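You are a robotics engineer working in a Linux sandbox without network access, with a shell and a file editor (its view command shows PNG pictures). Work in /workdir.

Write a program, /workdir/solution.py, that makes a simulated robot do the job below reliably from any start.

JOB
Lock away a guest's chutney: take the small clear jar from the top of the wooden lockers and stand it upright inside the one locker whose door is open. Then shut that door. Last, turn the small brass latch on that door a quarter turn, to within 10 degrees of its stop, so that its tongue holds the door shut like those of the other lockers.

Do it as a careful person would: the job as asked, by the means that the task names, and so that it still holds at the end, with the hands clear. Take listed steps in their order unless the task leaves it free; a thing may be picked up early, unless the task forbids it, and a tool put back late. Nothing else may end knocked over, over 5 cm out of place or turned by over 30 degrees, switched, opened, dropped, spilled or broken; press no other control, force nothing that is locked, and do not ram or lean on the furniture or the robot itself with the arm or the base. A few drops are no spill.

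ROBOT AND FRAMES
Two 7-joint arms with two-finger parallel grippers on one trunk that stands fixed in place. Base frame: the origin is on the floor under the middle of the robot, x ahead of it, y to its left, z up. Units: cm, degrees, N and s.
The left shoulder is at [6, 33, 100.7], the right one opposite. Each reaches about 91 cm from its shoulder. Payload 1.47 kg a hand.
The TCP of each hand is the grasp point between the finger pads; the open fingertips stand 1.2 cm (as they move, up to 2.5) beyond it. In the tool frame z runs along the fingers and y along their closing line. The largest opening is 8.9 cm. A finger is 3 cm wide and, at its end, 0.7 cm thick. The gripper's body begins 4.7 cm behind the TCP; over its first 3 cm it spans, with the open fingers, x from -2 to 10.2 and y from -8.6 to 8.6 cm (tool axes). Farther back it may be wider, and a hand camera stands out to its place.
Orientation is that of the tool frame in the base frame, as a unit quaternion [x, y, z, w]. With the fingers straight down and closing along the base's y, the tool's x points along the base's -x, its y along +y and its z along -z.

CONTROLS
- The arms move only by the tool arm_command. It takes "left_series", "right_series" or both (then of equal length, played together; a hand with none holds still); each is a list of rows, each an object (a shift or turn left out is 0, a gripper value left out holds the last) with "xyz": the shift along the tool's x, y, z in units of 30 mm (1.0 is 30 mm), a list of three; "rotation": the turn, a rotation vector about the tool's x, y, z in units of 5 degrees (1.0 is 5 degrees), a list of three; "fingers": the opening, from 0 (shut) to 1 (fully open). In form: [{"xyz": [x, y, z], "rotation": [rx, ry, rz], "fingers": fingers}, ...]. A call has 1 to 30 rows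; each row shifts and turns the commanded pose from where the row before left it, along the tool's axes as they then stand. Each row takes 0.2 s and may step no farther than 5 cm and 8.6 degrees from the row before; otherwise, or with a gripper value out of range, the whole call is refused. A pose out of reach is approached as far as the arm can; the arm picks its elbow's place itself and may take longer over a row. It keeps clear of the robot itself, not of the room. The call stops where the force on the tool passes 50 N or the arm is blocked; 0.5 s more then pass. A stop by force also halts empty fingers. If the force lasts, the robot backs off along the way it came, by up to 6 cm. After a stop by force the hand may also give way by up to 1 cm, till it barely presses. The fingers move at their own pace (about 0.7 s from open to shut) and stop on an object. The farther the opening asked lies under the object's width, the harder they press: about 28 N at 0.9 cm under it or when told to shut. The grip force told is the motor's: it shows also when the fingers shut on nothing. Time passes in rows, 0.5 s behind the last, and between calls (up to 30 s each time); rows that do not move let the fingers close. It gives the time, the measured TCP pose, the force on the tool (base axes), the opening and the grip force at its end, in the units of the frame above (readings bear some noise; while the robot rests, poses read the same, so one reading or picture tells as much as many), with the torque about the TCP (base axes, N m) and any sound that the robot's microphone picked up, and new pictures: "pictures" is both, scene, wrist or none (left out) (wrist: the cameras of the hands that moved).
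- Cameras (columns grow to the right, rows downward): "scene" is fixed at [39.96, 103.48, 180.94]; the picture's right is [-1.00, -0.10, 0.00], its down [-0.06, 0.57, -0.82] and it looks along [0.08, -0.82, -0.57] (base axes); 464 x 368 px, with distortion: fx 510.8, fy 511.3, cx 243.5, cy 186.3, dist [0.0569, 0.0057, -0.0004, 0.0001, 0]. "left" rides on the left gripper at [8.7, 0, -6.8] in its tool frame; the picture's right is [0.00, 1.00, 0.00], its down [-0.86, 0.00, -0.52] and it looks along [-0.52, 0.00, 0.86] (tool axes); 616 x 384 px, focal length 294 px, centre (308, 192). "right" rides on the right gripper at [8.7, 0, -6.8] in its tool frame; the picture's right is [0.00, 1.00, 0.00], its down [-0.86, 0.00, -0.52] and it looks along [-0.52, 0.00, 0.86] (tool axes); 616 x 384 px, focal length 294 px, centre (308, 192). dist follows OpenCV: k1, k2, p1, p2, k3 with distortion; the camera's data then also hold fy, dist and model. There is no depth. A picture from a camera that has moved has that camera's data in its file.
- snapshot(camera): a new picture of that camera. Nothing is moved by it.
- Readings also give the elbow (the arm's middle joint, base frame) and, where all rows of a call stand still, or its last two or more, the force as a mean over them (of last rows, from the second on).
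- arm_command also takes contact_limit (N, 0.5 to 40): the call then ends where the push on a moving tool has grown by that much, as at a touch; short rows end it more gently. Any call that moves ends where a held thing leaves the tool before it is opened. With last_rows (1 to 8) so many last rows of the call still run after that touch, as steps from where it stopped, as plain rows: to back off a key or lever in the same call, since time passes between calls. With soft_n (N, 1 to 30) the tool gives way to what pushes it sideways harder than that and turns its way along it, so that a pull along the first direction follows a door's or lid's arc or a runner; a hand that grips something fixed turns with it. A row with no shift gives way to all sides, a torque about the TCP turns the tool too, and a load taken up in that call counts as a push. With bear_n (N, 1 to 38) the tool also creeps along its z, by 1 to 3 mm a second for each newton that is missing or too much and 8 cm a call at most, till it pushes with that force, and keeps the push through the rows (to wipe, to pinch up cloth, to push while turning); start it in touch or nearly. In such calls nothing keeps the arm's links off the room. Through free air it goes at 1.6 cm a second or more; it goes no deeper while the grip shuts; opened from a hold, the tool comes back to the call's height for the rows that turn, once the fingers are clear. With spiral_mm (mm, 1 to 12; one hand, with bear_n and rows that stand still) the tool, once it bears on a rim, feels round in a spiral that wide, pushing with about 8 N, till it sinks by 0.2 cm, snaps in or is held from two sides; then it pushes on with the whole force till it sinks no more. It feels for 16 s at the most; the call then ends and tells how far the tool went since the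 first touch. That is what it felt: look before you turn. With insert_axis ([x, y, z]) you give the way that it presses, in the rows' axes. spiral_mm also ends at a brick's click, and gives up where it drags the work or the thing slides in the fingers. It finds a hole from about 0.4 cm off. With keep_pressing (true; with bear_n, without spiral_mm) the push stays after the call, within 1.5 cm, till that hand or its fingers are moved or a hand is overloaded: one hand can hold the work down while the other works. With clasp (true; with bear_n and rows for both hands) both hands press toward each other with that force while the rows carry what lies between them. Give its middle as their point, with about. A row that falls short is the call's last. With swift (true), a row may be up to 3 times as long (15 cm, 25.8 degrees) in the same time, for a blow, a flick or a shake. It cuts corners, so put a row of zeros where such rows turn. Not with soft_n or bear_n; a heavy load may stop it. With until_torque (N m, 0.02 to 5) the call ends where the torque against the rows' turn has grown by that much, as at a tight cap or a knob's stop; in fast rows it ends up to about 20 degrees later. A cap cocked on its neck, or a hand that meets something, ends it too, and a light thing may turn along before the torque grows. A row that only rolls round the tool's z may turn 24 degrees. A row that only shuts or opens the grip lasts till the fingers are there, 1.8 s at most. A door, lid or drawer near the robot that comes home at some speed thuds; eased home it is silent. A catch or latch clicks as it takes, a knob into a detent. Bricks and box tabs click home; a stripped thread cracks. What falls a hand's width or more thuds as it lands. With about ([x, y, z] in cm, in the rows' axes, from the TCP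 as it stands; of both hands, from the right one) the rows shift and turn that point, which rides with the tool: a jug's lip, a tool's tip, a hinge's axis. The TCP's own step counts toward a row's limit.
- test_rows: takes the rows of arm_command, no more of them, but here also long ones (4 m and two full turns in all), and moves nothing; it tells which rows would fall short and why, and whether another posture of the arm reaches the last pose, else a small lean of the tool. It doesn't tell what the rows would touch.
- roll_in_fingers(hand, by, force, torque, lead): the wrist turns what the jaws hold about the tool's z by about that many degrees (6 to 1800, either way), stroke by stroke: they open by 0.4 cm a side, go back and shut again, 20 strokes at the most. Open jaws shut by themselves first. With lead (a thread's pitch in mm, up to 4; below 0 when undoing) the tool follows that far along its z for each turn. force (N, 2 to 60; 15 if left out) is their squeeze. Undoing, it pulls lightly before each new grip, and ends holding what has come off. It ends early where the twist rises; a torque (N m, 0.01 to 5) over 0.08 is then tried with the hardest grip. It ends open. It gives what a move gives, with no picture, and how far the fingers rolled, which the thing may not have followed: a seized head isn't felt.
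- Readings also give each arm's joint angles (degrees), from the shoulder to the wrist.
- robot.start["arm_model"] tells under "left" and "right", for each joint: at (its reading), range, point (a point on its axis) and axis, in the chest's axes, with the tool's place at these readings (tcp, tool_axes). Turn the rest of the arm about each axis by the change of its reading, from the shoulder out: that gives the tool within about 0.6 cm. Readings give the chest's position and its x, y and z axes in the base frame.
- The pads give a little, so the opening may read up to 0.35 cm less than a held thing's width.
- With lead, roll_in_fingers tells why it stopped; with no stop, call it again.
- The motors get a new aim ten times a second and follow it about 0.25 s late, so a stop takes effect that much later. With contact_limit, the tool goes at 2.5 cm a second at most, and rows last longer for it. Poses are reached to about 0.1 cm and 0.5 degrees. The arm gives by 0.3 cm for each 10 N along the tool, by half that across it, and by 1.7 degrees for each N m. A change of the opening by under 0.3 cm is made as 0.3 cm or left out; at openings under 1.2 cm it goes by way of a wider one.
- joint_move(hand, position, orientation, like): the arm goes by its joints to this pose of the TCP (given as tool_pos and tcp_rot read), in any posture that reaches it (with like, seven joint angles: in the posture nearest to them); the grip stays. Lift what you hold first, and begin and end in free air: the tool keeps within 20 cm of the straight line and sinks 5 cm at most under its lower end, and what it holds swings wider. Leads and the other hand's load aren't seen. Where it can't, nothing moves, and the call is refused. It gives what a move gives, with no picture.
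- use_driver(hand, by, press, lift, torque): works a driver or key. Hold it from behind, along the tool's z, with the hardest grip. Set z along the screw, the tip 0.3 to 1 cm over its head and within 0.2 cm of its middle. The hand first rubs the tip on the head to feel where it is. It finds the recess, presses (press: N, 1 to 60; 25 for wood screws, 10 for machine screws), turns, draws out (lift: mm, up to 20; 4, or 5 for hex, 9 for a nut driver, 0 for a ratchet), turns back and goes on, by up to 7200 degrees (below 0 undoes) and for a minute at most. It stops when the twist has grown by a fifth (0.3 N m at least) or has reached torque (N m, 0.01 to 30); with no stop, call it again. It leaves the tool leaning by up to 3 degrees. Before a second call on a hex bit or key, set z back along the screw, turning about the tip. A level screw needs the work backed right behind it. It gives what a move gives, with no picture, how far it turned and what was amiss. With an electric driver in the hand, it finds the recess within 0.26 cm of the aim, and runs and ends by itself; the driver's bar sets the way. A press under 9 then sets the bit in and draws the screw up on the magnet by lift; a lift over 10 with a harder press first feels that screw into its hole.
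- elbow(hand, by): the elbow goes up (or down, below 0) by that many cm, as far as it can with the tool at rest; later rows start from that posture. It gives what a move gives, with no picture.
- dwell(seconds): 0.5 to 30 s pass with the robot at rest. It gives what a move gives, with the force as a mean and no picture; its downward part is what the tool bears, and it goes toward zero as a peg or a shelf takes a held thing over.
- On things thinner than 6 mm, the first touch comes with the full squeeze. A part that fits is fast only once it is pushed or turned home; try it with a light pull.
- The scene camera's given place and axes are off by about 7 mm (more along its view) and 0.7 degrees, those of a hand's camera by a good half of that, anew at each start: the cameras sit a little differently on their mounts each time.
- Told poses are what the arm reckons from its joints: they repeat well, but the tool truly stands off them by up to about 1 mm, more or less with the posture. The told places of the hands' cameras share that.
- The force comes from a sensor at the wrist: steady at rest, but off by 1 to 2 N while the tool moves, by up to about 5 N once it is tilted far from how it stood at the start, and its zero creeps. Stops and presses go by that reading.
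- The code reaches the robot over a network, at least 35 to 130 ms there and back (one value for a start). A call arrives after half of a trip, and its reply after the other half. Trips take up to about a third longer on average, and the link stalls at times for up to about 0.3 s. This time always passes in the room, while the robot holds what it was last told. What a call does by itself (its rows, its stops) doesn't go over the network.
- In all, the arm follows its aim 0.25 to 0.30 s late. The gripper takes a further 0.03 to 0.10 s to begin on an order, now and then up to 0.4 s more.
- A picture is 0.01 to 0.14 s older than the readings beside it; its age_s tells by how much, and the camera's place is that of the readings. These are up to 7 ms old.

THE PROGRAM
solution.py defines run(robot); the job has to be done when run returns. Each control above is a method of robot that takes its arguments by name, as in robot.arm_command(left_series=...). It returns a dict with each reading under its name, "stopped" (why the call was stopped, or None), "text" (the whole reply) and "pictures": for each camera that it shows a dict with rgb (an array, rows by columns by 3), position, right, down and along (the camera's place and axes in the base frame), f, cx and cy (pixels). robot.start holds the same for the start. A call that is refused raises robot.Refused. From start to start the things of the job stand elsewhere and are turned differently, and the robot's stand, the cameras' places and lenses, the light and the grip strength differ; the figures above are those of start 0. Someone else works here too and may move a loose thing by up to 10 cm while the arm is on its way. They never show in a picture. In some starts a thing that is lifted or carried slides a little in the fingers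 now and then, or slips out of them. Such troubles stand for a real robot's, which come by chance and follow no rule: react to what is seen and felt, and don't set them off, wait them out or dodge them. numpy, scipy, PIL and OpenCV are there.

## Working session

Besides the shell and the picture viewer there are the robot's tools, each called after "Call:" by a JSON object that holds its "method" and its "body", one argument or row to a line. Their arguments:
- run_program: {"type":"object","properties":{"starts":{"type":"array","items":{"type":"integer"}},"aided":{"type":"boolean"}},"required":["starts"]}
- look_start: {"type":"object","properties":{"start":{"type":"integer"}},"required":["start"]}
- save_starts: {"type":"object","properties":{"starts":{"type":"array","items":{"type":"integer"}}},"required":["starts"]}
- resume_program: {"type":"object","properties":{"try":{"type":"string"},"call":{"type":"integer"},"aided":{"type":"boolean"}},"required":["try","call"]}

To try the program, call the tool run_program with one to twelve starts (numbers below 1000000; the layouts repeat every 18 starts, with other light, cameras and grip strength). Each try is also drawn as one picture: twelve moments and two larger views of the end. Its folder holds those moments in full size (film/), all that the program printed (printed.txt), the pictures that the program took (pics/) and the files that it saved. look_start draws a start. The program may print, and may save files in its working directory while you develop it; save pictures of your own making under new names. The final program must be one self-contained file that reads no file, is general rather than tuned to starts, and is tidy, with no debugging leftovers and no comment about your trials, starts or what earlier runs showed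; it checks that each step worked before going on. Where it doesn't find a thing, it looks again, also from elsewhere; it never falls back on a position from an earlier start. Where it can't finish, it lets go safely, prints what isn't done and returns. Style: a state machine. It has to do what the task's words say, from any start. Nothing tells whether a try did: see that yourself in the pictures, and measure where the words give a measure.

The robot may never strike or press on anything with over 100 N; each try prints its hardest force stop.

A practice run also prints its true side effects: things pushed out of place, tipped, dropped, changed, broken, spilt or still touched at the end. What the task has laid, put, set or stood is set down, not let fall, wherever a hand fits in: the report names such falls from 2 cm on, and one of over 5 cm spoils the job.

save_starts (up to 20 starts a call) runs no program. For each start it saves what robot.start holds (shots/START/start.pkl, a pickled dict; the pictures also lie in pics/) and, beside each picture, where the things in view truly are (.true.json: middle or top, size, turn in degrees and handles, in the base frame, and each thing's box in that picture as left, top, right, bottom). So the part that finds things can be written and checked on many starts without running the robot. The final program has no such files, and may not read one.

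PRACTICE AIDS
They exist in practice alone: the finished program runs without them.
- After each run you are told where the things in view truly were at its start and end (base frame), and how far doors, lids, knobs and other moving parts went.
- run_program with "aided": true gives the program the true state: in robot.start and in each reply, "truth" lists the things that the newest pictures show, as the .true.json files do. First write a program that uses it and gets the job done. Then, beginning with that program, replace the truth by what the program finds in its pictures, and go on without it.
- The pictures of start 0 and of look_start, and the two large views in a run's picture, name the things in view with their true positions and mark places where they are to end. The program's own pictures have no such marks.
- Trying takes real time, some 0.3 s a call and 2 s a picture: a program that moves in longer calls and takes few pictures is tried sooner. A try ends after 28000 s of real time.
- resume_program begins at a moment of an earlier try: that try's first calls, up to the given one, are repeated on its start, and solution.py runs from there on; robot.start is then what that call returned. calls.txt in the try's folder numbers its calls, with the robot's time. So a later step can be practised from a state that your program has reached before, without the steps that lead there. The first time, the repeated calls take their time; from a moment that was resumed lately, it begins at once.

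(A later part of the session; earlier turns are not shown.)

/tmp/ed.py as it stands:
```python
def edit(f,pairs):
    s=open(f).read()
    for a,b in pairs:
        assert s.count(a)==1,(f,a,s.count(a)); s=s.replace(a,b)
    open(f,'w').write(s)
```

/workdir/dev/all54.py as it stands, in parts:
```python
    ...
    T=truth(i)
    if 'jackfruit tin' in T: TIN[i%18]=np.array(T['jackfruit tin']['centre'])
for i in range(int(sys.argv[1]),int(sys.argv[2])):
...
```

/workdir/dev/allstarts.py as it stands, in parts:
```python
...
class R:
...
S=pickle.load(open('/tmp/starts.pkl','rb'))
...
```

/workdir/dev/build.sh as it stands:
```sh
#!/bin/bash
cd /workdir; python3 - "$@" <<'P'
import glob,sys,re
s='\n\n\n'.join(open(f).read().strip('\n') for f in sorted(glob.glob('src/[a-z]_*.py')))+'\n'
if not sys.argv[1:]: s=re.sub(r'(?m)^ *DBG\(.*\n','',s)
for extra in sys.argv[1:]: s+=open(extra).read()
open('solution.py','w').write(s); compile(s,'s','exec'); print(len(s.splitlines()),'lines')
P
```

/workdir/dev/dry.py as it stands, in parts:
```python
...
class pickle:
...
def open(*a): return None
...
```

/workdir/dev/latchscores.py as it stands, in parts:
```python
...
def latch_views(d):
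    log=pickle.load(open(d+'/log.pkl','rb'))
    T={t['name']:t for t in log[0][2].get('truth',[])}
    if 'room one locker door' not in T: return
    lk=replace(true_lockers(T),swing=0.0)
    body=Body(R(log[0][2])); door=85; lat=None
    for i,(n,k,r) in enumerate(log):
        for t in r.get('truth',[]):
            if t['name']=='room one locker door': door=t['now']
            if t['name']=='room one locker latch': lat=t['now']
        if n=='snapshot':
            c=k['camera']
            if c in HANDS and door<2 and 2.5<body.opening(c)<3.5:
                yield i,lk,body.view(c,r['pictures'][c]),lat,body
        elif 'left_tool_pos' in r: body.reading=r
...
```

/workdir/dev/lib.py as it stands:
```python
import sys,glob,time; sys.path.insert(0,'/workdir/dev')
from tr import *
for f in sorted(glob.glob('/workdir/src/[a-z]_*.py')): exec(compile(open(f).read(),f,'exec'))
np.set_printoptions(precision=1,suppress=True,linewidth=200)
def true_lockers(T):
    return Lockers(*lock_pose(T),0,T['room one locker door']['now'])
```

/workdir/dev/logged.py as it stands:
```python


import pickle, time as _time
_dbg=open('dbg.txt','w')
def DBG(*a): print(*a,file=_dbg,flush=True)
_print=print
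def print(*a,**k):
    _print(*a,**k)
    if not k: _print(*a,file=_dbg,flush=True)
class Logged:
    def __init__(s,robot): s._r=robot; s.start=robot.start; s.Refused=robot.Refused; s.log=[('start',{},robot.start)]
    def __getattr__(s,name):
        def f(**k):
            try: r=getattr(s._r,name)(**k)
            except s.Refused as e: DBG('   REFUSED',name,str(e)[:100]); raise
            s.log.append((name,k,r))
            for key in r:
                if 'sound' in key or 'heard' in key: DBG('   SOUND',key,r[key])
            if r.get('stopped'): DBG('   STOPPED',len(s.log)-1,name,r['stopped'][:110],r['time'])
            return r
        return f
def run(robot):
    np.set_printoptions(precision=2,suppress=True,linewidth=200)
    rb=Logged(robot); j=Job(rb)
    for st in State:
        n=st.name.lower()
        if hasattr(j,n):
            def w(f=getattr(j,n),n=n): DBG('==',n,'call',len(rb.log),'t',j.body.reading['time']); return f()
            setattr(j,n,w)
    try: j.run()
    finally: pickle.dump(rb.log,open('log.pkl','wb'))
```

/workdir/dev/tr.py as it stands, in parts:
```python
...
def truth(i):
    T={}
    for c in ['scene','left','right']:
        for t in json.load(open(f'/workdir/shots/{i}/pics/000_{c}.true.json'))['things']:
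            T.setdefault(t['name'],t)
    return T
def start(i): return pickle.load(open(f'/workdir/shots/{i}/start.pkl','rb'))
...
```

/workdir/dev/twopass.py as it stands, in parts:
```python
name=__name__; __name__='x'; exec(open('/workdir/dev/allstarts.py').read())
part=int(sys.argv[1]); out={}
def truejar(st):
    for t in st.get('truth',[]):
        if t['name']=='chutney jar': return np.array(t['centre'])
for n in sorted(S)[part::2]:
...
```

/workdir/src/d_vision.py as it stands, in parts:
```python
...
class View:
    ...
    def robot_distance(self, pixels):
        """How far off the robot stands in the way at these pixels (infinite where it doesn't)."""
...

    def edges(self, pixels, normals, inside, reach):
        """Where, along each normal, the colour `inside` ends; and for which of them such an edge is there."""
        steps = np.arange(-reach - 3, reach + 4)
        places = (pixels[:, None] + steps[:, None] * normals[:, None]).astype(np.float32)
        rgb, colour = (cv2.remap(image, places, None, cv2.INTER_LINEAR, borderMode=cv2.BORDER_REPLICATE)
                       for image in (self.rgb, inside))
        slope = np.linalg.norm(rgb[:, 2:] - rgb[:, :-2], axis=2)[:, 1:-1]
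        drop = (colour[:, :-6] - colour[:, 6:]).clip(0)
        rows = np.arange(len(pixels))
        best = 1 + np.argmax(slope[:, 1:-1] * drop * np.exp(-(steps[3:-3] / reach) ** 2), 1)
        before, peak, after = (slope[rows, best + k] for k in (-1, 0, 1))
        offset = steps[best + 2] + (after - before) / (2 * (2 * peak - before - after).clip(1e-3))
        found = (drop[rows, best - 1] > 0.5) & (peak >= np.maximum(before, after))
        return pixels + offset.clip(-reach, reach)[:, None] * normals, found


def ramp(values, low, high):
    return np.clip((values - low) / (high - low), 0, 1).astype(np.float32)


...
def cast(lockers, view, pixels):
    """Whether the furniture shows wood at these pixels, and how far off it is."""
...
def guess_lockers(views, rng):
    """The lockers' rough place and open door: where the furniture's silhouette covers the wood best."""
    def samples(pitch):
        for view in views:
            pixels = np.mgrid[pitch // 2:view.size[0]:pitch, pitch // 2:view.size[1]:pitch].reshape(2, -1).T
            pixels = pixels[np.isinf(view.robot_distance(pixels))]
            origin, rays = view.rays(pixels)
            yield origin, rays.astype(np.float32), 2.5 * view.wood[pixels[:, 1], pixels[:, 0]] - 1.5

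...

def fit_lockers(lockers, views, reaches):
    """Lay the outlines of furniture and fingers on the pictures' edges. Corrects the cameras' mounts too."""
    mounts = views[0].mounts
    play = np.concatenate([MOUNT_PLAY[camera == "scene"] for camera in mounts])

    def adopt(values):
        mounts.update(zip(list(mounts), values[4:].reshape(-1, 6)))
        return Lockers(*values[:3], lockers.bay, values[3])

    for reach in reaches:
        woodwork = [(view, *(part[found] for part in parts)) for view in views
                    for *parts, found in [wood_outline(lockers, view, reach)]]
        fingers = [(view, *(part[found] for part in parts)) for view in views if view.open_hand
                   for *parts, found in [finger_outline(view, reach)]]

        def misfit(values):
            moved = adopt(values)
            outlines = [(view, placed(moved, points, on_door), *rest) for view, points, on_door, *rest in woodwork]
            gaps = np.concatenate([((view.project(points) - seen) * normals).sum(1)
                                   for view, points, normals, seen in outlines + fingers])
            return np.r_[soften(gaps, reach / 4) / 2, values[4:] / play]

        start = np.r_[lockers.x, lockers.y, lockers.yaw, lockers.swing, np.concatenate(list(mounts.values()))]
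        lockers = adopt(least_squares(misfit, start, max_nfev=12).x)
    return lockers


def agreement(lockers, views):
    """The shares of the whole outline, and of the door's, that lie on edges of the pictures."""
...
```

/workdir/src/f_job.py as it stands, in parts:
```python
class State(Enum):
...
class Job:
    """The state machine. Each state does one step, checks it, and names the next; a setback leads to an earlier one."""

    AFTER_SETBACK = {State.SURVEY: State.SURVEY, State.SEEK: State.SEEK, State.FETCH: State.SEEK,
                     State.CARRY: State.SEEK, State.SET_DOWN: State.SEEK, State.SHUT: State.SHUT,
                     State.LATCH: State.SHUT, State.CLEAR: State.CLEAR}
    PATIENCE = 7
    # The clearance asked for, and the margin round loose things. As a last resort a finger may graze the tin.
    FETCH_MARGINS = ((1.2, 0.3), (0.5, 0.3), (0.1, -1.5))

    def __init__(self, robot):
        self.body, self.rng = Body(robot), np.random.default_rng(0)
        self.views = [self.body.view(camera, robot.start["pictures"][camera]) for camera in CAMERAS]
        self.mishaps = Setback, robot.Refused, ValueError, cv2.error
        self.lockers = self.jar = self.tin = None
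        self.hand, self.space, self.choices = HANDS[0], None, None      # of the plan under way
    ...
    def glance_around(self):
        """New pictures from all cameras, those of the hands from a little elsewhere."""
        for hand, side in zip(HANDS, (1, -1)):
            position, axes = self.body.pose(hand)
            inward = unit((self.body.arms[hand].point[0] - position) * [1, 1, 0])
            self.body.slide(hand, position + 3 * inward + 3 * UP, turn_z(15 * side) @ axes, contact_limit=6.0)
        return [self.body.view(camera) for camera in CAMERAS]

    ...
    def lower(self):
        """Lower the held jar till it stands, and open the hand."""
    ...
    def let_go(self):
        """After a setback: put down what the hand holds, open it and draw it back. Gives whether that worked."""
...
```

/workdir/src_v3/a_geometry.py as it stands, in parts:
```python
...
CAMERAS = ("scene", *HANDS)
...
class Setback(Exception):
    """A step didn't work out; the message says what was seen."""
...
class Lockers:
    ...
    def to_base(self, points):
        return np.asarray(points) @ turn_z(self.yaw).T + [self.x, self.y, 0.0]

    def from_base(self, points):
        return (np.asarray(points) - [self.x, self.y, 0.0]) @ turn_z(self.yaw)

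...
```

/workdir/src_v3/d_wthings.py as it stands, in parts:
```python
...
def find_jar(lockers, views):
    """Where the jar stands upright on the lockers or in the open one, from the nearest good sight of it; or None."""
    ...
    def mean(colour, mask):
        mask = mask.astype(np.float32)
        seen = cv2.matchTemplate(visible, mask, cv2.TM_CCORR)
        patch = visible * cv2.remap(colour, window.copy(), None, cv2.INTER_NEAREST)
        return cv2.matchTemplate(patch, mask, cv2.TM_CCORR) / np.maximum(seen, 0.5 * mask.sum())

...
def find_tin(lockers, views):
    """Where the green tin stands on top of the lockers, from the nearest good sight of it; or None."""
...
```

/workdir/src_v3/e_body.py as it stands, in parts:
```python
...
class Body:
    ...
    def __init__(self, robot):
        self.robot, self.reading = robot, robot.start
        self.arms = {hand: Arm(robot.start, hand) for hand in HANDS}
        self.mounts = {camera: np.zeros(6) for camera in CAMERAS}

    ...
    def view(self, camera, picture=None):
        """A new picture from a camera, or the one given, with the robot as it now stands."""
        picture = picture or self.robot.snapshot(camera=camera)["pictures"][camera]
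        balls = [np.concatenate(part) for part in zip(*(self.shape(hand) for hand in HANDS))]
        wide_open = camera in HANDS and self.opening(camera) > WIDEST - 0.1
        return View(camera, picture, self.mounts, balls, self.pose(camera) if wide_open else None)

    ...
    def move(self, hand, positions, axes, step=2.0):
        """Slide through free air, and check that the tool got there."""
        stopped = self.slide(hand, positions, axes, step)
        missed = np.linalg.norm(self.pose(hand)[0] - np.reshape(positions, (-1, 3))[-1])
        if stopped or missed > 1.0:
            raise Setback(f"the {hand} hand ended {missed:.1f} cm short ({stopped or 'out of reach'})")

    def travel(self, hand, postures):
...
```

Call:
{"method": "save_starts", "body": {
  "starts": [2080,2081,2082,2083,2084,2085,2086,2087,2088,2089,2090,2091,2092,2093,2094,2095,2096,2097,2098,2099]
}}

```text
shots/2080: start.pkl, pics/000_scene.true.json, pics/000_right.true.json, pics/000_left.true.json
shots/2081: start.pkl, pics/000_scene.true.json, pics/000_right.true.json, pics/000_left.true.json
shots/2082: start.pkl, pics/000_scene.true.json, pics/000_right.true.json, pics/000_left.true.json
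shots/2083: start.pkl, pics/000_scene.true.json, pics/000_right.true.json, pics/000_left.true.json
shots/2084: start.pkl, pics/000_scene.true.json, pics/000_right.true.json, pics/000_left.true.json
shots/2085: start.pkl, pics/000_scene.true.json, pics/000_right.true.json, pics/000_left.true.json
shots/2086: start.pkl, pics/000_scene.true.json, pics/000_right.true.json, pics/000_left.true.json
shots/2087: start.pkl, pics/000_scene.true.json, pics/000_right.true.json, pics/000_left.true.json
shots/2088: start.pkl, pics/000_scene.true.json, pics/000_right.true.json, pics/000_left.true.json
shots/2089: start.pkl, pics/000_scene.true.json, pics/000_right.true.json, pics/000_left.true.json
shots/2090: start.pkl, pics/000_scene.true.json, pics/000_right.true.json, pics/000_left.true.json
shots/2091: start.pkl, pics/000_scene.true.json, pics/000_right.true.json, pics/000_left.true.json
shots/2092: start.pkl, pics/000_scene.true.json, pics/000_right.true.json, pics/000_left.true.json
shots/2093: start.pkl, pics/000_scene.true.json, pics/000_right.true.json, pics/000_left.true.json
shots/2094: start.pkl, pics/000_scene.true.json, pics/000_right.true.json, pics/000_left.true.json
shots/2095: start.pkl, pics/000_scene.true.json, pics/000_right.true.json, pics/000_left.true.json
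shots/2096: start.pkl, pics/000_scene.true.json, pics/000_right.true.json, pics/000_left.true.json
shots/2097: start.pkl, pics/000_scene.true.json, pics/000_right.true.json, pics/000_left.true.json
shots/2098: start.pkl, pics/000_scene.true.json, pics/000_right.true.json, pics/000_left.true.json
shots/2099: start.pkl, pics/000_scene.true.json, pics/000_right.true.json, pics/000_left.true.json
```

Call:
{"method": "save_starts", "body": {
  "starts": [2100,2101,2102,2103,2104,2105,2106,2107,2108,2109,2110,2111,2112,2113,2114,2115,2116,2117,2118,2119]
}}

```text
shots/2100: start.pkl, pics/000_scene.true.json, pics/000_right.true.json, pics/000_left.true.json
shots/2101: start.pkl, pics/000_scene.true.json, pics/000_right.true.json, pics/000_left.true.json
shots/2102: start.pkl, pics/000_scene.true.json, pics/000_right.true.json, pics/000_left.true.json
shots/2103: start.pkl, pics/000_scene.true.json, pics/000_right.true.json, pics/000_left.true.json
shots/2104: start.pkl, pics/000_scene.true.json, pics/000_right.true.json, pics/000_left.true.json
shots/2105: start.pkl, pics/000_scene.true.json, pics/000_right.true.json, pics/000_left.true.json
shots/2106: start.pkl, pics/000_scene.true.json, pics/000_right.true.json, pics/000_left.true.json
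shots/2107: start.pkl, pics/000_scene.true.json, pics/000_right.true.json, pics/000_left.true.json
shots/2108: start.pkl, pics/000_scene.true.json, pics/000_right.true.json, pics/000_left.true.json
shots/2109: start.pkl, pics/000_scene.true.json, pics/000_right.true.json, pics/000_left.true.json
shots/2110: start.pkl, pics/000_scene.true.json, pics/000_right.true.json, pics/000_left.true.json
shots/2111: start.pkl, pics/000_scene.true.json, pics/000_right.true.json, pics/000_left.true.json
shots/2112: start.pkl, pics/000_scene.true.json, pics/000_right.true.json, pics/000_left.true.json
shots/2113: start.pkl, pics/000_scene.true.json, pics/000_right.true.json, pics/000_left.true.json
shots/2114: start.pkl, pics/000_scene.true.json, pics/000_right.true.json, pics/000_left.true.json
shots/2115: start.pkl, pics/000_scene.true.json, pics/000_right.true.json, pics/000_left.true.json
shots/2116: start.pkl, pics/000_scene.true.json, pics/000_right.true.json, pics/000_left.true.json
shots/2117: start.pkl, pics/000_scene.true.json, pics/000_right.true.json, pics/000_left.true.json
shots/2118: start.pkl, pics/000_scene.true.json, pics/000_right.true.json, pics/000_left.true.json
shots/2119: start.pkl, pics/000_scene.true.json, pics/000_right.true.json, pics/000_left.true.json
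```

Call:
{"method": "save_starts", "body": {
  "starts": [2120,2121,2122,2123,2124,2125,2126,2127,2128,2129,2130,2131,2132,2133,2134,2135,2136,2137,2138,2139]
}}

```text
shots/2120: start.pkl, pics/000_scene.true.json, pics/000_right.true.json, pics/000_left.true.json
shots/2121: start.pkl, pics/000_scene.true.json, pics/000_right.true.json, pics/000_left.true.json
shots/2122: start.pkl, pics/000_scene.true.json, pics/000_right.true.json, pics/000_left.true.json
shots/2123: start.pkl, pics/000_scene.true.json, pics/000_right.true.json, pics/000_left.true.json
shots/2124: start.pkl, pics/000_scene.true.json, pics/000_right.true.json, pics/000_left.true.json
shots/2125: start.pkl, pics/000_scene.true.json, pics/000_right.true.json, pics/000_left.true.json
shots/2126: start.pkl, pics/000_scene.true.json, pics/000_right.true.json, pics/000_left.true.json
shots/2127: start.pkl, pics/000_scene.true.json, pics/000_right.true.json, pics/000_left.true.json
shots/2128: start.pkl, pics/000_scene.true.json, pics/000_right.true.json, pics/000_left.true.json
shots/2129: start.pkl, pics/000_scene.true.json, pics/000_right.true.json, pics/000_left.true.json
shots/2130: start.pkl, pics/000_scene.true.json, pics/000_right.true.json, pics/000_left.true.json
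shots/2131: start.pkl, pics/000_scene.true.json, pics/000_right.true.json, pics/000_left.true.json
shots/2132: start.pkl, pics/000_scene.true.json, pics/000_right.true.json, pics/000_left.true.json
shots/2133: start.pkl, pics/000_scene.true.json, pics/000_right.true.json, pics/000_left.true.json
shots/2134: start.pkl, pics/000_scene.true.json, pics/000_right.true.json, pics/000_left.true.json
shots/2135: start.pkl, pics/000_scene.true.json, pics/000_right.true.json, pics/000_left.true.json
shots/2136: start.pkl, pics/000_scene.true.json, pics/000_right.true.json, pics/000_left.true.json
shots/2137: start.pkl, pics/000_scene.true.json, pics/000_right.true.json, pics/000_left.true.json
shots/2138: start.pkl, pics/000_scene.true.json, pics/000_right.true.json, pics/000_left.true.json
shots/2139: start.pkl, pics/000_scene.true.json, pics/000_right.true.json, pics/000_left.true.json
```

```bash
cd /workdir && export OMP_NUM_THREADS=1; ls shots | wc -l; grep -n "def guess_lockers" -A 16 src/d_vision.py; grep -n "def survey" -A 16 src/f_job.py; grep -n "def run" -A 16 src/f_job.py | head -20
```

```text
195
178:def guess_lockers(views, rng):
179-    """The lockers' rough place and open door: where the furniture's silhouette covers the wood best."""
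180-    def samples(pitch):
181-        for view in views:
182-            pixels = np.mgrid[pitch // 2:view.size[0]:pitch, pitch // 2:view.size[1]:pitch].reshape(2, -1).T
183-            pixels = pixels[np.isinf(view.robot_distance(pixels))]
184-            origin, rays = view.rays(pixels)
185-            yield origin, rays.astype(np.float32), 2.5 * view.wood[pixels[:, 1], pixels[:, 0]] - 1.5
186-
187-    def score(guesses, sampled):
188-        x, y, yaw, bay, swing = guesses.T
189-        turn, swung, total = turn_z(yaw).astype(np.float32), turn_z(-swing).astype(np.float32), 0
190-        for origin, rays, worth in sampled:
191-            origins, rays = (origin - columns(x, y, 0)[:, None]).astype(np.float32) @ turn, rays @ turn
192-            distance = np.minimum(pierce(origins, rays, (0, *CARCASS[1:])), pierce(origins, rays, KEY_CHEST))
193-            if swing.any():
194-                hinges = columns(0, -BAY * bay, 0)[:, None].astype(np.float32)
50:    def survey(self):
51-        """Guess and fit; then fit afresh from there, since a rough guess may lead the mounts' corrections astray."""
52-        views, self.views, lockers = self.views or self.glance_around(), [], None
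53-        for reaches in ((24, 14, 8, 5, 3), (14, 8, 5, 3)):
54-            self.body.mounts.update({camera: np.zeros(6) for camera in CAMERAS})
55-            lockers = fit_lockers(lockers or guess_lockers(views, self.rng), views, reaches)
56-        whole, door = agreement(lockers, views)
57-        if whole < 0.4 or door < 0.35:
58-            raise Setback(f"only {whole:.0%} of their outline and {door:.0%} of the door's match the pictures")
59-        self.lockers, self.views = lockers, views
60-        DBG(f"Lockers at ({lockers.x:.1f}, {lockers.y:.1f}), turned {lockers.yaw:.1f}; door {lockers.bay + 1} is open by {lockers.swing:.0f}.")
61-        return State.SEEK
62-
63-    def seek(self):
64-        inside = (12, self.lockers.middle, SHELF_Z + 6)
65-        looks = [((14, -20, 109), 0), ((14, -30, 109), -35), ((14, -20, 109), 35), ((8, -62, 109), 0),
66-                 (inside, 20), (inside, 0)]
34:    def run(self):
35-        state, setbacks = State.SURVEY, Counter()
36-        while state is not State.DONE:
37-            try:
38-                state = getattr(self, state.name.lower())()
39-            except self.mishaps as mishap:
40-                print(f"Setback in trying to {state.value}: {mishap}.")
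41-                setbacks[state] += 1
42-                if (self.space is not None and not self.let_go()) or setbacks[State.CLEAR] > 2:
43-                    state = State.DONE
44-                else:
45-                    state = self.AFTER_SETBACK[state] if setbacks[state] < self.PATIENCE else State.CLEAR
46-        print("Not done: " + "; ".join(self.to_do) + "." if self.to_do else "Done: the jar is locked away.")
47-
48-    # The states.
49-
50-    def survey(self):
--
373:def run(robot):
374-    Job(robot).run()
```

```bash
cd /workdir && export OMP_NUM_THREADS=1; python3 - <<'E'
exec(open('/tmp/ed.py').read())
edit('src/d_vision.py',[('''    def edges(self, pixels, normals, inside, reach):
''','''    def samples(self, pitch):
        """A grid of pixels that the robot doesn't hide, and for each what it is worth to take it for wood."""
        pixels = np.mgrid[pitch // 2:self.size[0]:pitch, pitch // 2:self.size[1]:pitch].reshape(2, -1).T
        pixels = pixels[np.isinf(self.robot_distance(pixels))]
        return pixels, 2.5 * self.wood[pixels[:, 1], pixels[:, 0]] - 1.5

    def edges(self, pixels, normals, inside, reach):
'''),
('''            pixels = np.mgrid[pitch // 2:view.size[0]:pitch, pitch // 2:view.size[1]:pitch].reshape(2, -1).T
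            pixels = pixels[np.isinf(view.robot_distance(pixels))]
            origin, rays = view.rays(pixels)
            yield origin, rays.astype(np.float32), 2.5 * view.wood[pixels[:, 1], pixels[:, 0]] - 1.5
''','''            pixels, worth = view.samples(pitch)
            origin, rays = view.rays(pixels)
            yield origin, rays.astype(np.float32), worth
'''),
('''def fit_lockers(lockers, views, reaches):
''','''def guess_door(lockers, views):
    """Which door is open and how far, once the lockers' place is known: what accounts best for the wood in sight."""
    sampled = [(view, *view.samples(5)) for view in views]
    guesses = (replace(lockers, bay=bay, swing=swing) for bay in range(3) for swing in range(12, 121, 3))
    return max(guesses, key=lambda guess: sum(cast(guess, view, pixels)[0] @ worth for view, pixels, worth in sampled))


def fit_lockers(lockers, views, reaches):
''')])
E
cat > dev/doors.py <<'E'
name=__name__; __name__='x'; exec(open('/workdir/dev/allstarts.py').read())
for n in [1012,*range(2000,2140)]: S[n]=None
part=int(sys.argv[1]); out={}
for n in sorted(S)[part::2]:
    st,T=S[n] or (start(n),None)
    TT=truth(n) if os.path.exists(f'shots/{n}') else {t['name']:t for t in st['truth']}
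    if 'room one locker door' not in TT: print(n,'no door in view',flush=True); continue
    T=true_lockers(TT); J=TT.get('chutney jar'); N=TT.get('jackfruit tin')
    j=Job(R(st)); V=j.views
    def zero(): j.body.mounts.update({c:np.zeros(6) for c in CAMERAS})
    def res(L):
        p,t=find_jar(L,V),find_tin(L,V)
        return [*agreement(L,V),*(T.from_base(L.to_base([0,-22,0]))[:2]-[0,-22]),L.swing-T.swing+1000*L.bay,-1 if p is None else -2 if J is None else np.hypot(*(L.to_base(p)-J['centre'])[:2]),-1 if t is None else -2 if N is None else np.hypot(*(L.to_base(t)-N['centre'])[:2])]
    t0=time.time()
    G=guess_lockers(V,j.rng); L=fit_lockers(G,V,(24,14,8,5,3)); a=res(L)
    sampled=[(v,*v.samples(5)) for v in V]
    sc=np.array([[sum(cast(replace(L,bay=b,swing=s),v,p)[0]@w for v,p,w in sampled) for s in range(12,121,3)] for b in range(3)])
    b,k=np.unravel_index(sc.argmax(),sc.shape); D=replace(L,bay=int(b),swing=12+3*int(k))
    zero(); L2=fit_lockers(D,V,(14,8,5,3))
    out[n]=dict(first=a,second=res(L2),sc=sc,t=time.time()-t0,L=L2.__dict__,mounts=dict(j.body.mounts))
    pickle.dump(out,open(f'/tmp/doors_{part}.pkl','wb'))
E
cat > /tmp/rep3.py <<'E'
import pickle,sys,numpy as np
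np.set_printoptions(precision=2,suppress=True,linewidth=200)
o={}; [o.update(pickle.load(open(f'/tmp/doors_{p}.pkl','rb'))) for p in (0,1)]
n=list(o)
def low(v,k=7,sg=1): return ' '.join(f"{n[i]}:{v[i]:.2f}" for i in np.argsort(sg*v)[:k])
for key in ('first','second'):
    a=np.array([o[i][key] for i in n]); print(key,len(n)); print('  whole',low(a[:,0])); print('  door',low(a[:,1])); print('  place',low(np.hypot(a[:,2],a[:,3]),sg=-1)); print('  swing',low(np.abs(a[:,4]),sg=-1)); print('  jar missed',(a[:,5]==-1).sum(),'unnamed',(a[:,5]==-2).sum(),low(a[:,5],sg=-1)); print('  tin missed',(a[:,6]==-1).sum(),low(a[:,6],sg=-1))
sw=np.arange(12,121,3); ok=np.zeros((3,len(sw)),bool); ok[0]=np.abs(sw-85)<14
print('margin',low(np.array([o[i]['sc'][ok].max()-o[i]['sc'][~ok].max() for i in n]),10)); print('time',np.mean([o[i]['t'] for i in n]))
E
time ( timeout 570 python3 dev/doors.py 0 & timeout 570 python3 dev/doors.py 1; wait ); python3 /tmp/rep3.py
```

```text
first 214
  whole 6:0.65 2088:0.66 36:0.66 2134:0.66 2084:0.67 1:0.67 2125:0.67
  door 1012:0.40 40:0.56 2002:0.63 2125:0.66 2112:0.66 2029:0.70 2011:0.72
  place 2045:0.53 2111:0.37 2063:0.36 2050:0.36 2007:0.30 36:0.29 2059:0.27
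  swing 1012:116.90 6:0.81 2045:0.68 2073:0.52 61:0.51 2050:0.50 36:0.49
  jar missed 1 unnamed 0 40:3.91 2112:0.98 2125:0.72 2050:0.65 2049:0.61 43:0.61 36:0.59
  tin missed 24 40:3.82 2079:2.09 2100:1.75 2139:1.74 12:1.62 2014:1.41 2002:1.32
second 214
  whole 2125:0.64 6:0.65 1:0.65 2134:0.66 2065:0.68 36:0.68 2071:0.68
  door 2125:0.58 2112:0.58 2029:0.69 2002:0.69 1012:0.71 1:0.73 2022:0.74
  place 2111:0.41 2063:0.36 2050:0.36 2057:0.33 2007:0.30 2059:0.28 61:0.26
  swing 14:0.80 2057:0.56 2050:0.52 2073:0.48 36:0.46 6:0.44 2039:0.44
  jar missed 1 unnamed 0 2112:0.98 2125:0.75 43:0.74 2050:0.65 2049:0.61 89:0.49 2063:0.49
  tin missed 24 2100:1.78 2139:1.74 12:1.61 2014:1.40 2002:1.31 2082:1.17 48:0.99
margin 2002:114.03 1012:114.92 2038:116.49 2138:158.89 2120:197.50 2029:208.30 2106:215.46 2110:218.15 50:220.67 2030:244.10
time 3.73134356570021
real	6m46.895s
user	11m17.622s
sys	0m19.531s
```

```bash
cd /workdir && export OMP_NUM_THREADS=1; python3 - <<'E'
exec(open('/tmp/ed.py').read())
edit('src/d_vision.py',[('''def ramp(values, low, high):
''','''def told_mounts():
    """No corrections to the cameras' told places."""
    return {camera: np.zeros(6) for camera in CAMERAS}


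def ramp(values, low, high):
'''),
('''Corrects the cameras' mounts too."""
    mounts = views[0].mounts
''','''Corrects the cameras' mounts afresh."""
    mounts = views[0].mounts
    mounts.update(told_mounts())
''')])
edit('src/e_body.py',[("self.mounts = {camera: np.zeros(6) for camera in CAMERAS}","self.mounts = told_mounts()"),
('''        if stopped or missed > 1.0:
            raise Setback(f"the {hand} hand ended {missed:.1f} cm short ({stopped or 'out of reach'})")
''','''        if stopped or missed > 1.0:
            raise Setback(f"the {hand} hand was {stopped or f'{missed:.1f} cm short of its aim'}")
''')])
edit('src/f_job.py',[('''        """Guess and fit; then fit afresh from there, since a rough guess may lead the mounts' corrections astray."""
        views, self.views, lockers = self.views or self.glance_around(), [], None
        for reaches in ((24, 14, 8, 5, 3), (14, 8, 5, 3)):
            self.body.mounts.update({camera: np.zeros(6) for camera in CAMERAS})
            lockers = fit_lockers(lockers or guess_lockers(views, self.rng), views, reaches)
        whole, door = agreement(lockers, views)
        if whole < 0.4 or door < 0.35:
''','''        """Guess and fit. With the lockers' place known, look for the open door anew and fit once more."""
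        views, self.views = self.views or self.glance_around(), []
        lockers = fit_lockers(guess_lockers(views, self.rng), views, (24, 14, 8, 5, 3))
        lockers = fit_lockers(guess_door(lockers, views), views, (14, 8, 5, 3))
        whole, door = agreement(lockers, views)
        if whole < 0.5 or door < 0.45:
            self.body.mounts.update(told_mounts())
'''),
('''    PATIENCE = 7
''','''    # How often a state may be entered; the others are reached only by way of these.
    PATIENCE = {State.SURVEY: 5, State.SEEK: 16, State.FETCH: 10, State.SHUT: 7, State.CLEAR: 3}
'''),
('''        state, setbacks = State.SURVEY, Counter()
        while state is not State.DONE:
            try:
                state = getattr(self, state.name.lower())()
            except self.mishaps as mishap:
                print(f"Setback in trying to {state.value}: {mishap}.")
                setbacks[state] += 1
                if (self.space is not None and not self.let_go()) or setbacks[State.CLEAR] > 2:
                    state = State.DONE
                else:
                    state = self.AFTER_SETBACK[state] if setbacks[state] < self.PATIENCE else State.CLEAR
''','''        state, entries = State.SURVEY, Counter()
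        while state is not State.DONE:
            entries[state] += 1
            if entries[state] > self.PATIENCE.get(state, np.inf):
                print(f"Giving up trying to {state.value}.")
                state = State.DONE if state is State.CLEAR else State.CLEAR
                continue
            try:
                state = getattr(self, state.name.lower())()
            except self.mishaps as mishap:
                print(f"Setback in trying to {state.value}: {mishap}.")
                state = self.AFTER_SETBACK[state] if self.space is None or self.let_go() else State.DONE
''')])
import pickle
import numpy as np
o={}; [o.update(pickle.load(open(f'/tmp/doors_{p}.pkl','rb'))) for p in (0,1)]
print('jar missed',[n for n in o if o[n]['second'][5]==-1],'tin missed',sorted((n%18,n) for n in o if o[n]['second'][6]==-1))
E
cat > dev/forceglance.py <<'E'
_agreement=agreement; _n=[0]
def agreement(l,v):
    _n[0]+=1; a=_agreement(l,v); DBG('   agreement',a,l)
    return (0,0) if _n[0]<5 else a
E
dev/build.sh dev/logged.py; awk 'length>120' src/*.py | cut -c1-60
```

```text
jar missed [2139] tin missed [(0, 2052), (1, 1), (1, 37), (2, 2018), (2, 2108), (4, 1012), (4, 2038), (4, 2074), (5, 2057), (6, 2022), (6, 2112), (8, 2060), (8, 2114), (10, 2080), (10, 2098), (10, 2134), (13, 2029), (14, 14), (14, 32), (14, 2048), (14, 2066), (14, 2102), (15, 2103), (17, 89)]
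1595 lines
        DBG(f"Lockers at ({lockers.x:.1f}, {lockers.y:.1f}),
        DBG("   hold", self.where()[:3], self.lockers.from_b
            DBG("   route", hand, berth, way and len(way), s
```

Call:
{"method": "run_program", "body": {
  "starts": [1012,2139,2112,2125,2100],
  "aided": true
}}

```text
start 1012: the program ran to its end; ended at 202 s after 133 calls; force stops 0; side effects: none; picture: runs/032_start1012/film.png
truly, at the start (base frame, cm): chutney jar middle [66.1, -12.6, 110.5], turned 160.0 degrees; room one locker top [71.8, 3.0, 73.6], turned 0.0 degrees; room one locker door middle [42.5, 15.7, 88.8], turned to 85.0 degrees (shut 0.0, open 95.0); room one locker latch middle [30.5, 15.3, 92.3], turned to 90.0 degrees (shut 0.0, open 90.0); jackfruit tin middle [71.8, -3.1, 111.1], turned 0.0 degrees; room two locker latch middle [57.6, -39.1, 92.6], turned to 0.0 degrees (shut 0.0, open 90.0)
truly, at the end (base frame, cm): room one locker door middle [58.2, 3.2, 88.8], turned to 0.0 degrees (shut 0.0, open 95.0); room one locker latch middle [57.6, -9.1, 92.6], turned to -0.0 degrees (shut 0.0, open 90.0)
truly, parts that move: room one locker door turns from 0 (shut) to 95 (open) degrees: 85 at the start, -0 to 85 on the way, 0 at the end; room one locker latch turns from 0 (shut) to 90 (open) degrees: 90 at the start, -0 to 90 on the way, -0 at the end; room two locker latch turns from 0 (shut) to 90 (open) degrees: 0 at the start, 0 to 0 on the way, 0 at the end; room six drawer slides from 0 (shut) to 89 (open) mm: 0 at the start, 0 to 0 on the way, 0 at the end; room four drawer slides from 0 (shut) to 89 (open) mm: 0 at the start, 0 to 0 on the way, 0 at the end; room eight drawer slides from 0 (shut) to 89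 (open) mm: 0 at the start, 0 to 0 on the way, 0 at the end; room five drawer slides from 0 (shut) to 89 (open) mm: 0 at the start, 0 to 0 on the way, 0 at the end; room three drawer slides from 0 (shut) to 89 (open) mm: 0 at the start, 0 to 0 on the way, 0 at the end
Setback in trying to take the jar: it is 5.8 cm from where it was.
Done: the jar is locked away.

start 2139: the program ran to its end; ended at 170 s after 114 calls; force stops 0; side effects: none; picture: runs/032_start2139/film.png
truly, at the start (base frame, cm): chutney jar middle [69.6, 21.5, 110.5], turned 92.0 degrees; room one locker top [66.8, 43.0, 73.6], turned 0.0 degrees; room one locker door middle [37.5, 55.7, 88.8], turned to 85.0 degrees (shut 0.0, open 95.0); room one locker latch middle [25.5, 55.3, 92.3], turned to 90.0 degrees (shut 0.0, open 90.0); room five drawer middle [69.1, 4.3, 123.0], slid to 0.0 (shut 0.0, open 8.9); jackfruit tin middle [66.8, 36.0, 111.1], turned 0.0 degrees; room two locker latch middle [52.6, 0.9, 92.6], turned to 0.0 degrees (shut 0.0, open 90.0); room three drawer middle [69.1, 4.3, 131.7], slid to 0.0 (shut 0.0, open 8.9); room seven drawer middle [69.1, 4.3, 114.3], slid to 0.0 (shut 0.0, open 8.9); room one drawer middle [69.1, 4.3, 140.4], slid to 0.0 (shut 0.0, open 8.9); room six drawer middle [69.1, -15.9, 123.0], slid to 0.0 (shut 0.0, open 8.9); room four drawer middle [69.1, -15.9, 131.7], slid to 0.0 (shut 0.0, open 8.9); room eight drawer middle [69.1, -15.9, 114.3], slid to 0.0 (shut 0.0, open 8.9); room two locker door middle [53.2, 13.2, 88.8], turned to 0.0 degrees (shut 0.0, open 95.0); room two drawer middle [69.1, -15.9, 140.4], slid to 0.0 (shut 0.0, open 8.9); room three locker door middle [53.2, -16.8, 88.8], turned to 0.0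 degrees (shut 0.0, open 95.0)
truly, at the end (base frame, cm): chutney jar middle [63.1, 43.6, 78.5], turned 149.0 degrees; room one locker top [66.8, 43.0, 73.6], turned 0.0 degrees; room one locker door middle [53.2, 43.2, 88.8], turned to 0.0 degrees (shut 0.0, open 95.0); room one locker latch middle [52.6, 30.9, 92.6], turned to -0.0 degrees (shut 0.0, open 90.0); room two drawer middle [69.1, -15.9, 140.4], slid to 0.0 (shut 0.0, open 8.9); room four drawer middle [69.1, -15.9, 131.7], slid to 0.0 (shut 0.0, open 8.9); room six drawer middle [69.1, -15.9, 123.0], slid to 0.0 (shut 0.0, open 8.9)
truly, parts that move: room one locker door turns from 0 (shut) to 95 (open) degrees: 85 at the start, -0 to 85 on the way, 0 at the end; room one locker latch turns from 0 (shut) to 90 (open) degrees: 90 at the start, -0 to 90 on the way, -0 at the end; room five drawer slides from 0 (shut) to 89 (open) mm: 0 at the start, 0 to 0 on the way, 0 at the end; room two locker latch turns from 0 (shut) to 90 (open) degrees: 0 at the start, 0 to 0 on the way, 0 at the end; room three drawer slides from 0 (shut) to 89 (open) mm: 0 at the start, 0 to 0 on the way, 0 at the end; room seven drawer slides from 0 (shut) to 89 (open) mm: 0 at the start, 0 to 0 on the way, 0 at the end; room one drawer slides from 0 (shut) to 89 (open) mm: 0 at the start, 0 to 0 on the way, 0 at the end; room six drawer slides from 0 (shut) to 89 (open) mm: 0 at the start, 0 to 0 on the way, 0 at the end
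Done: the jar is locked away.

start 2112: the program ran to its end; ended at 303 s after 200 calls; force stops 0; side effects: none; picture: runs/032_start2112/film.png
truly, at the start (base frame, cm): chutney jar middle [76.0, -9.1, 110.5], turned -12.0 degrees; room one locker top [66.8, -2.0, 73.6], turned 0.0 degrees; room one locker door middle [37.5, 10.7, 88.8], turned to 85.0 degrees (shut 0.0, open 95.0); room one locker latch middle [25.5, 10.3, 92.3], turned to 90.0 degrees (shut 0.0, open 90.0); jackfruit tin middle [62.9, 4.0, 111.1], turned 0.0 degrees; room five drawer middle [69.1, -40.7, 123.0], slid to 0.0 (shut 0.0, open 8.9); room three drawer middle [69.1, -40.7, 131.7], slid to 0.0 (shut 0.0, open 8.9); room two locker door middle [53.2, -31.8, 88.8], turned to 0.0 degrees (shut 0.0, open 95.0); room seven drawer middle [69.1, -40.7, 114.3], slid to 0.0 (shut 0.0, open 8.9)
truly, at the end (base frame, cm): room one locker door middle [53.2, -1.8, 88.8], turned to 0.0 degrees (shut 0.0, open 95.0); room one locker latch middle [52.6, -14.1, 92.6], turned to -0.0 degrees (shut 0.0, open 90.0); room one drawer middle [69.1, -40.7, 140.4], slid to 0.0 (shut 0.0, open 8.9); room two drawer middle [69.1, -60.9, 140.4], slid to 0.0 (shut 0.0, open 8.9); room three drawer middle [69.1, -40.7, 131.7], slid to 0.0 (shut 0.0, open 8.9); room four drawer middle [69.1, -60.9, 131.7], slid to 0.0 (shut 0.0, open 8.9)
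truly, parts that move: room one locker door turns from 0 (shut) to 95 (open) degrees: 85 at the start, -0 to 85 on the way, 0 at the end; room one locker latch turns from 0 (shut) to 90 (open) degrees: 90 at the start, 0 to 90 on the way, -0 at the end; room five drawer slides from 0 (shut) to 89 (open) mm: 0 at the start, 0 to 0 on the way, 0 at the end; room three drawer slides from 0 (shut) to 89 (open) mm: 0 at the start, 0 to 0 on the way, 0 at the end; room two locker door turns from 0 (shut) to 95 (open) degrees: 0 at the start, 0 to 0 on the way, 0 at the end; room seven drawer slides from 0 (shut) to 89 (open) mm: 0 at the start, 0 to 0 on the way, 0 at the end; room one drawer slides from 0 (shut) to 89 (open) mm: 0 at the start, 0 to 0 on the way, 0 at the end; room two locker latch turns from 0 (shut) to 90 (open) degrees: 0 at the start, 0 to 0 on the way, 0 at the end
Setback in trying to carry the jar: it has slid down 5.6 cm in the fingers.
Setback in trying to carry the jar: it has slid down 2.8 cm in the fingers.
Setback in trying to turn the latch: the way on isn't clear.
Done: the jar is locked away.

start 2125: the program ran to its end; ended at 184 s after 114 calls; force stops 0; side effects: none; picture: runs/032_start2125/film.png
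truly, at the start (base frame, cm): chutney jar middle [79.8, -6.7, 110.5], turned 20.0 degrees; room one locker top [71.8, 3.0, 73.6], turned 0.0 degrees; room one locker door middle [42.5, 15.7, 88.8], turned to 85.0 degrees (shut 0.0, open 95.0); room one locker latch middle [30.5, 15.3, 92.3], turned to 90.0 degrees (shut 0.0, open 90.0); jackfruit tin middle [68.4, 9.0, 111.1], turned 0.0 degrees
truly, at the end (base frame, cm): room one locker door middle [58.2, 3.2, 88.8], turned to 0.0 degrees (shut 0.0, open 95.0); room one locker latch middle [57.6, -9.1, 92.6], turned to -0.0 degrees (shut 0.0, open 90.0)
truly, parts that move: room one locker door turns from 0 (shut) to 95 (open) degrees: 85 at the start, -0 to 85 on the way, 0 at the end; room one locker latch turns from 0 (shut) to 90 (open) degrees: 90 at the start, -0 to 90 on the way, -0 at the end; room three drawer slides from 0 (shut) to 89 (open) mm: 0 at the start, 0 to 0 on the way, 0 at the end; room one drawer slides from 0 (shut) to 89 (open) mm: 0 at the start, 0 to 0 on the way, 0 at the end; room five drawer slides from 0 (shut) to 89 (open) mm: 0 at the start, 0 to 0 on the way, 0 at the end; room seven drawer slides from 0 (shut) to 89 (open) mm: 0 at the start, 0 to 0 on the way, 0 at the end; room four drawer slides from 0 (shut) to 89 (open) mm: 0 at the start, 0 to 0 on the way, 0 at the end; room two locker door turns from 0 (shut) to 95 (open) degrees: 0 at the start, 0 to 0 on the way, 0 at the end
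Done: the jar is locked away.

start 2100: the program ran to its end; ended at 201 s after 132 calls; force stops 0; side effects: none; picture: runs/032_start2100/film.png
truly, at the start (base frame, cm): chutney jar middle [19.8, -78.6, 110.5], turned 71.0 degrees; room one locker door middle [50.7, -42.5, 88.8], turned to 85.0 degrees (shut 0.0, open 95.0); room one locker latch middle [50.3, -30.5, 92.3], turned to 90.0 degrees (shut 0.0, open 90.0); room three drawer middle [-0.7, -74.1, 131.7], slid to 0.0 (shut 0.0, open 8.9); room five drawer middle [-0.7, -74.1, 123.0], slid to 0.0 (shut 0.0, open 8.9); room one drawer middle [-0.7, -74.1, 140.4], slid to 0.0 (shut 0.0, open 8.9); room seven drawer middle [-0.7, -74.1, 114.3], slid to 0.0 (shut 0.0, open 8.9); jackfruit tin middle [30.4, -71.8, 111.1], turned -90.0 degrees; room four drawer middle [-20.9, -74.1, 131.7], slid to 0.0 (shut 0.0, open 8.9); room six drawer middle [-20.9, -74.1, 123.0], slid to 0.0 (shut 0.0, open 8.9); room two drawer middle [-20.9, -74.1, 140.4], slid to 0.0 (shut 0.0, open 8.9); room eight drawer middle [-20.9, -74.1, 114.3], slid to 0.0 (shut 0.0, open 8.9); room two locker door middle [8.2, -58.2, 88.8], turned to 0.0 degrees (shut 0.0, open 95.0); room two locker latch middle [-4.1, -57.6, 92.6], turned to 0.0 degrees (shut 0.0, open 90.0)
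truly, at the end (base frame, cm): room one locker door middle [38.2, -58.2, 88.8], turned to 0.0 degrees (shut 0.0, open 95.0); room one locker latch middle [25.9, -57.6, 92.6], turned to -0.0 degrees (shut 0.0, open 90.0)
truly, parts that move: room one locker door turns from 0 (shut) to 95 (open) degrees: 85 at the start, -0 to 85 on the way, 0 at the end; room one locker latch turns from 0 (shut) to 90 (open) degrees: 90 at the start, 0 to 90 on the way, -0 at the end; room three drawer slides from 0 (shut) to 89 (open) mm: 0 at the start, 0 to 0 on the way, 0 at the end; room five drawer slides from 0 (shut) to 89 (open) mm: 0 at the start, 0 to 0 on the way, 0 at the end; room one drawer slides from 0 (shut) to 89 (open) mm: 0 at the start, 0 to 0 on the way, 0 at the end; room seven drawer slides from 0 (shut) to 89 (open) mm: 0 at the start, 0 to 0 on the way, 0 at the end; room four drawer slides from 0 (shut) to 89 (open) mm: 0 at the start, 0 to 0 on the way, 0 at the end; room six drawer slides from 0 (shut) to 89 (open) mm: 0 at the start, 0 to 0 on the way, 0 at the end
Done: the jar is locked away.
```

```bash
cd /workdir && export OMP_NUM_THREADS=1; grep -v "hold\|route" runs/032_start2112/dbg.txt | cut -c1-170; python3 dev/slips.py 'runs/032_*' | cut -c1-170; grep -h "SOUND\|REFUSED" runs/032_*/dbg.txt; dev/build.sh dev/logged.py dev/forceglance.py
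```

```text
== survey call 1 t 0.0
Lockers at (52.2, 12.9), turned -0.1; door 1 is open by 85.
== seek call 1 t 0.0
   plan right [ 0.03 57.92 46.45] [ 50.64 -24.98   2.34 101.2  -50.47  65.64  58.47] 2.1 4.9
Jar upright at [ 24.1 -22.2] on the lockers.
== fetch call 15 t 19.4
   plan right [ 5.26 27.46 -5.38 13.92 -1.8   2.36 -1.    0.99] [ 51.43  -5.96 -27.22 107.66 -50.59  23.9   54.65] 8.3 2.0
== carry call 31 t 38.3
Setback in trying to carry the jar: it has slid down 5.6 cm in the fingers.
   STOPPED 37 arm_command stopped in row 4 (right hand): the force on the tool changed by as much as was asked; the commanded pose now l 43.3
== seek call 44 t 50.8
Jar upright at [ 20.8 -23. ] on the lockers.
== fetch call 46 t 50.8
   plan right [ 8.24 31.11 -9.21 11.05 -3.93  1.88  0.01  0.82] [ 46.46 -11.93 -21.81 112.58 -41.75  25.68  43.87] 6.6 2.2
== carry call 62 t 70.6
Setback in trying to carry the jar: it has slid down 2.8 cm in the fingers.
   STOPPED 66 arm_command stopped in row 4 (right hand): the force on the tool changed by as much as was asked; the commanded pose now l 73.7
== seek call 73 t 81.2
Jar upright at [ 20.7 -23.3] on the lockers.
== fetch call 75 t 81.2
   plan right [10.04 26.95 -6.8  12.43 -3.8   0.86 -0.09  0.84] [ 29.45 -13.37  -8.64 117.71 -41.18  16.52  43.27] 5.6 2.2
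== carry call 93 t 104.4
== set_down call 103 t 117.9
   STOPPED 104 arm_command stopped in row 12 (right hand): the force on the tool changed by as much as was asked; the commanded pose now  121.1
== seek call 111 t 127.4
Jar upright at [ 12.2 -18.7] in the locker.
== shut call 111 t 127.4
   plan left [ 17.76 -25.93 -17.03  10.97  30.2  -18.41] [ -17.73    1.39   -2.81  128.64   52.23  112.34 -123.58] 4.0 3.6
   STOPPED 128 arm_command stopped in row 16 (left hand): the force on the tool changed by as much as was asked; the commanded pose now l 167.9
   short -0.04
== latch call 130 t 169.7
   plan left [0.45 0.12 5.36] [-84.19 -63.07 152.85  89.76  95.94 -65.17 -29.72] 5.4 3.4
   REFUSED joint_move it found no way there; nothing moved
Setback in trying to turn the latch: the way on isn't clear.
== shut call 140 t 185.6
   plan left [ 21.96  22.88 -14.28  77.91  23.23 -34.97] [-48.17 -23.36 117.34 121.04 103.13 -36.63 -20.22] 1.1 4.4
   STOPPED 147 arm_command stopped in row 30 (left hand): the force on the tool changed by as much as was asked; the commanded pose now l 208.7
   short 0.06
== latch call 149 t 210.6
   plan left [0.89 0.12 7.  ] [-84.86 -60.91 156.72  91.28  94.69 -68.36 -29.65] 4.1 3.5
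   REFUSED joint_move it found no way there; nothing moved
   STOPPED 175 arm_command stopped in row 3 (left hand): the torque grew by the amount asked; the commanded pose is now the measured one 250.3
== clear call 179 t 254.2
Done: the jar is locked away.
032_start1012
  49 t+6.7..10.1 rows 12 [ -7.2 -36.7 116.2]->[ -7.4 -14.1  82.6] slid 0.4 jar [ -6.7 -14.   78.2] tilt 0 op 6.12 gf 27.3  
032_start2112
  33 t+1.0..3.1 rows 3 [ 23.3 -22.3 112.9]->[ 20.3 -22.8 115.6] slid 5.5 jar [ 20.6 -22.8 105.7] tilt 2 op 5.24 gf 26.1  
  62 t+0.0..1.3 rows 3 [ 20.2 -23.2 110.4]->[ 20.1 -23.3 113.4] slid 2.8 jar [ 20.5 -23.2 105.7] tilt 1 op 6.17 gf 26.1  
  99 t+6.1..10.0 rows 12 [ -7.1 -26.2 113.8]->[ -6.9 -17.5  82.8] slid 0.7 jar [ -6.6 -17.4  77.8] tilt 0 op 6.11 gf 25.0  
   REFUSED joint_move it found no way there; nothing moved
   REFUSED joint_move it found no way there; nothing moved
   SOUND heard thud
1599 lines
```

Call:
{"method": "run_program", "body": {
  "starts": [2002],
  "aided": true
}}

```text
start 2002: the program ran to its end; ended at 215 s after 137 calls; force stops 0; side effects: none; picture: runs/033_start2002/film.png
truly, at the start (base frame, cm): chutney jar middle [66.1, -12.6, 110.5], turned 160.0 degrees; room one locker top [71.8, 3.0, 73.6], turned 0.0 degrees; room one locker door middle [42.5, 15.7, 88.8], turned to 85.0 degrees (shut 0.0, open 95.0); room one locker latch middle [30.5, 15.3, 92.3], turned to 90.0 degrees (shut 0.0, open 90.0); jackfruit tin middle [71.8, -3.1, 111.1], turned 0.0 degrees; room two locker latch middle [57.6, -39.1, 92.6], turned to 0.0 degrees (shut 0.0, open 90.0)
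truly, at the end (base frame, cm): room one locker door middle [58.2, 3.2, 88.8], turned to 0.0 degrees (shut 0.0, open 95.0); room one locker latch middle [57.6, -9.1, 92.6], turned to 0.0 degrees (shut 0.0, open 90.0)
truly, parts that move: room one locker door turns from 0 (shut) to 95 (open) degrees: 85 at the start, -0 to 85 on the way, 0 at the end; room one locker latch turns from 0 (shut) to 90 (open) degrees: 90 at the start, 0 to 90 on the way, 0 at the end; room two locker latch turns from 0 (shut) to 90 (open) degrees: 0 at the start, 0 to 0 on the way, 0 at the end; room three drawer slides from 0 (shut) to 89 (open) mm: 0 at the start, 0 to 0 on the way, 0 at the end; room five drawer slides from 0 (shut) to 89 (open) mm: 0 at the start, 0 to 0 on the way, 0 at the end; room one drawer slides from 0 (shut) to 89 (open) mm: 0 at the start, 0 to 0 on the way, 0 at the end; room seven drawer slides from 0 (shut) to 89 (open) mm: 0 at the start, 0 to 0 on the way, 0 at the end; room two locker door turns from 0 (shut) to 95 (open) degrees: 0 at the start, 0 to 0 on the way, 0 at the end
Setback in trying to find the lockers and their open door: only 0% of their outline and 0% of the door's match the pictures.
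Setback in trying to find the lockers and their open door: only 0% of their outline and 0% of the door's match the pictures.
Setback in trying to find the lockers and their open door: only 0% of their outline and 0% of the door's match the pictures.
Setback in trying to find the lockers and their open door: only 0% of their outline and 0% of the door's match the pictures.
Setback in trying to take the jar: it is 5.7 cm from where it was.
Done: the jar is locked away.
```

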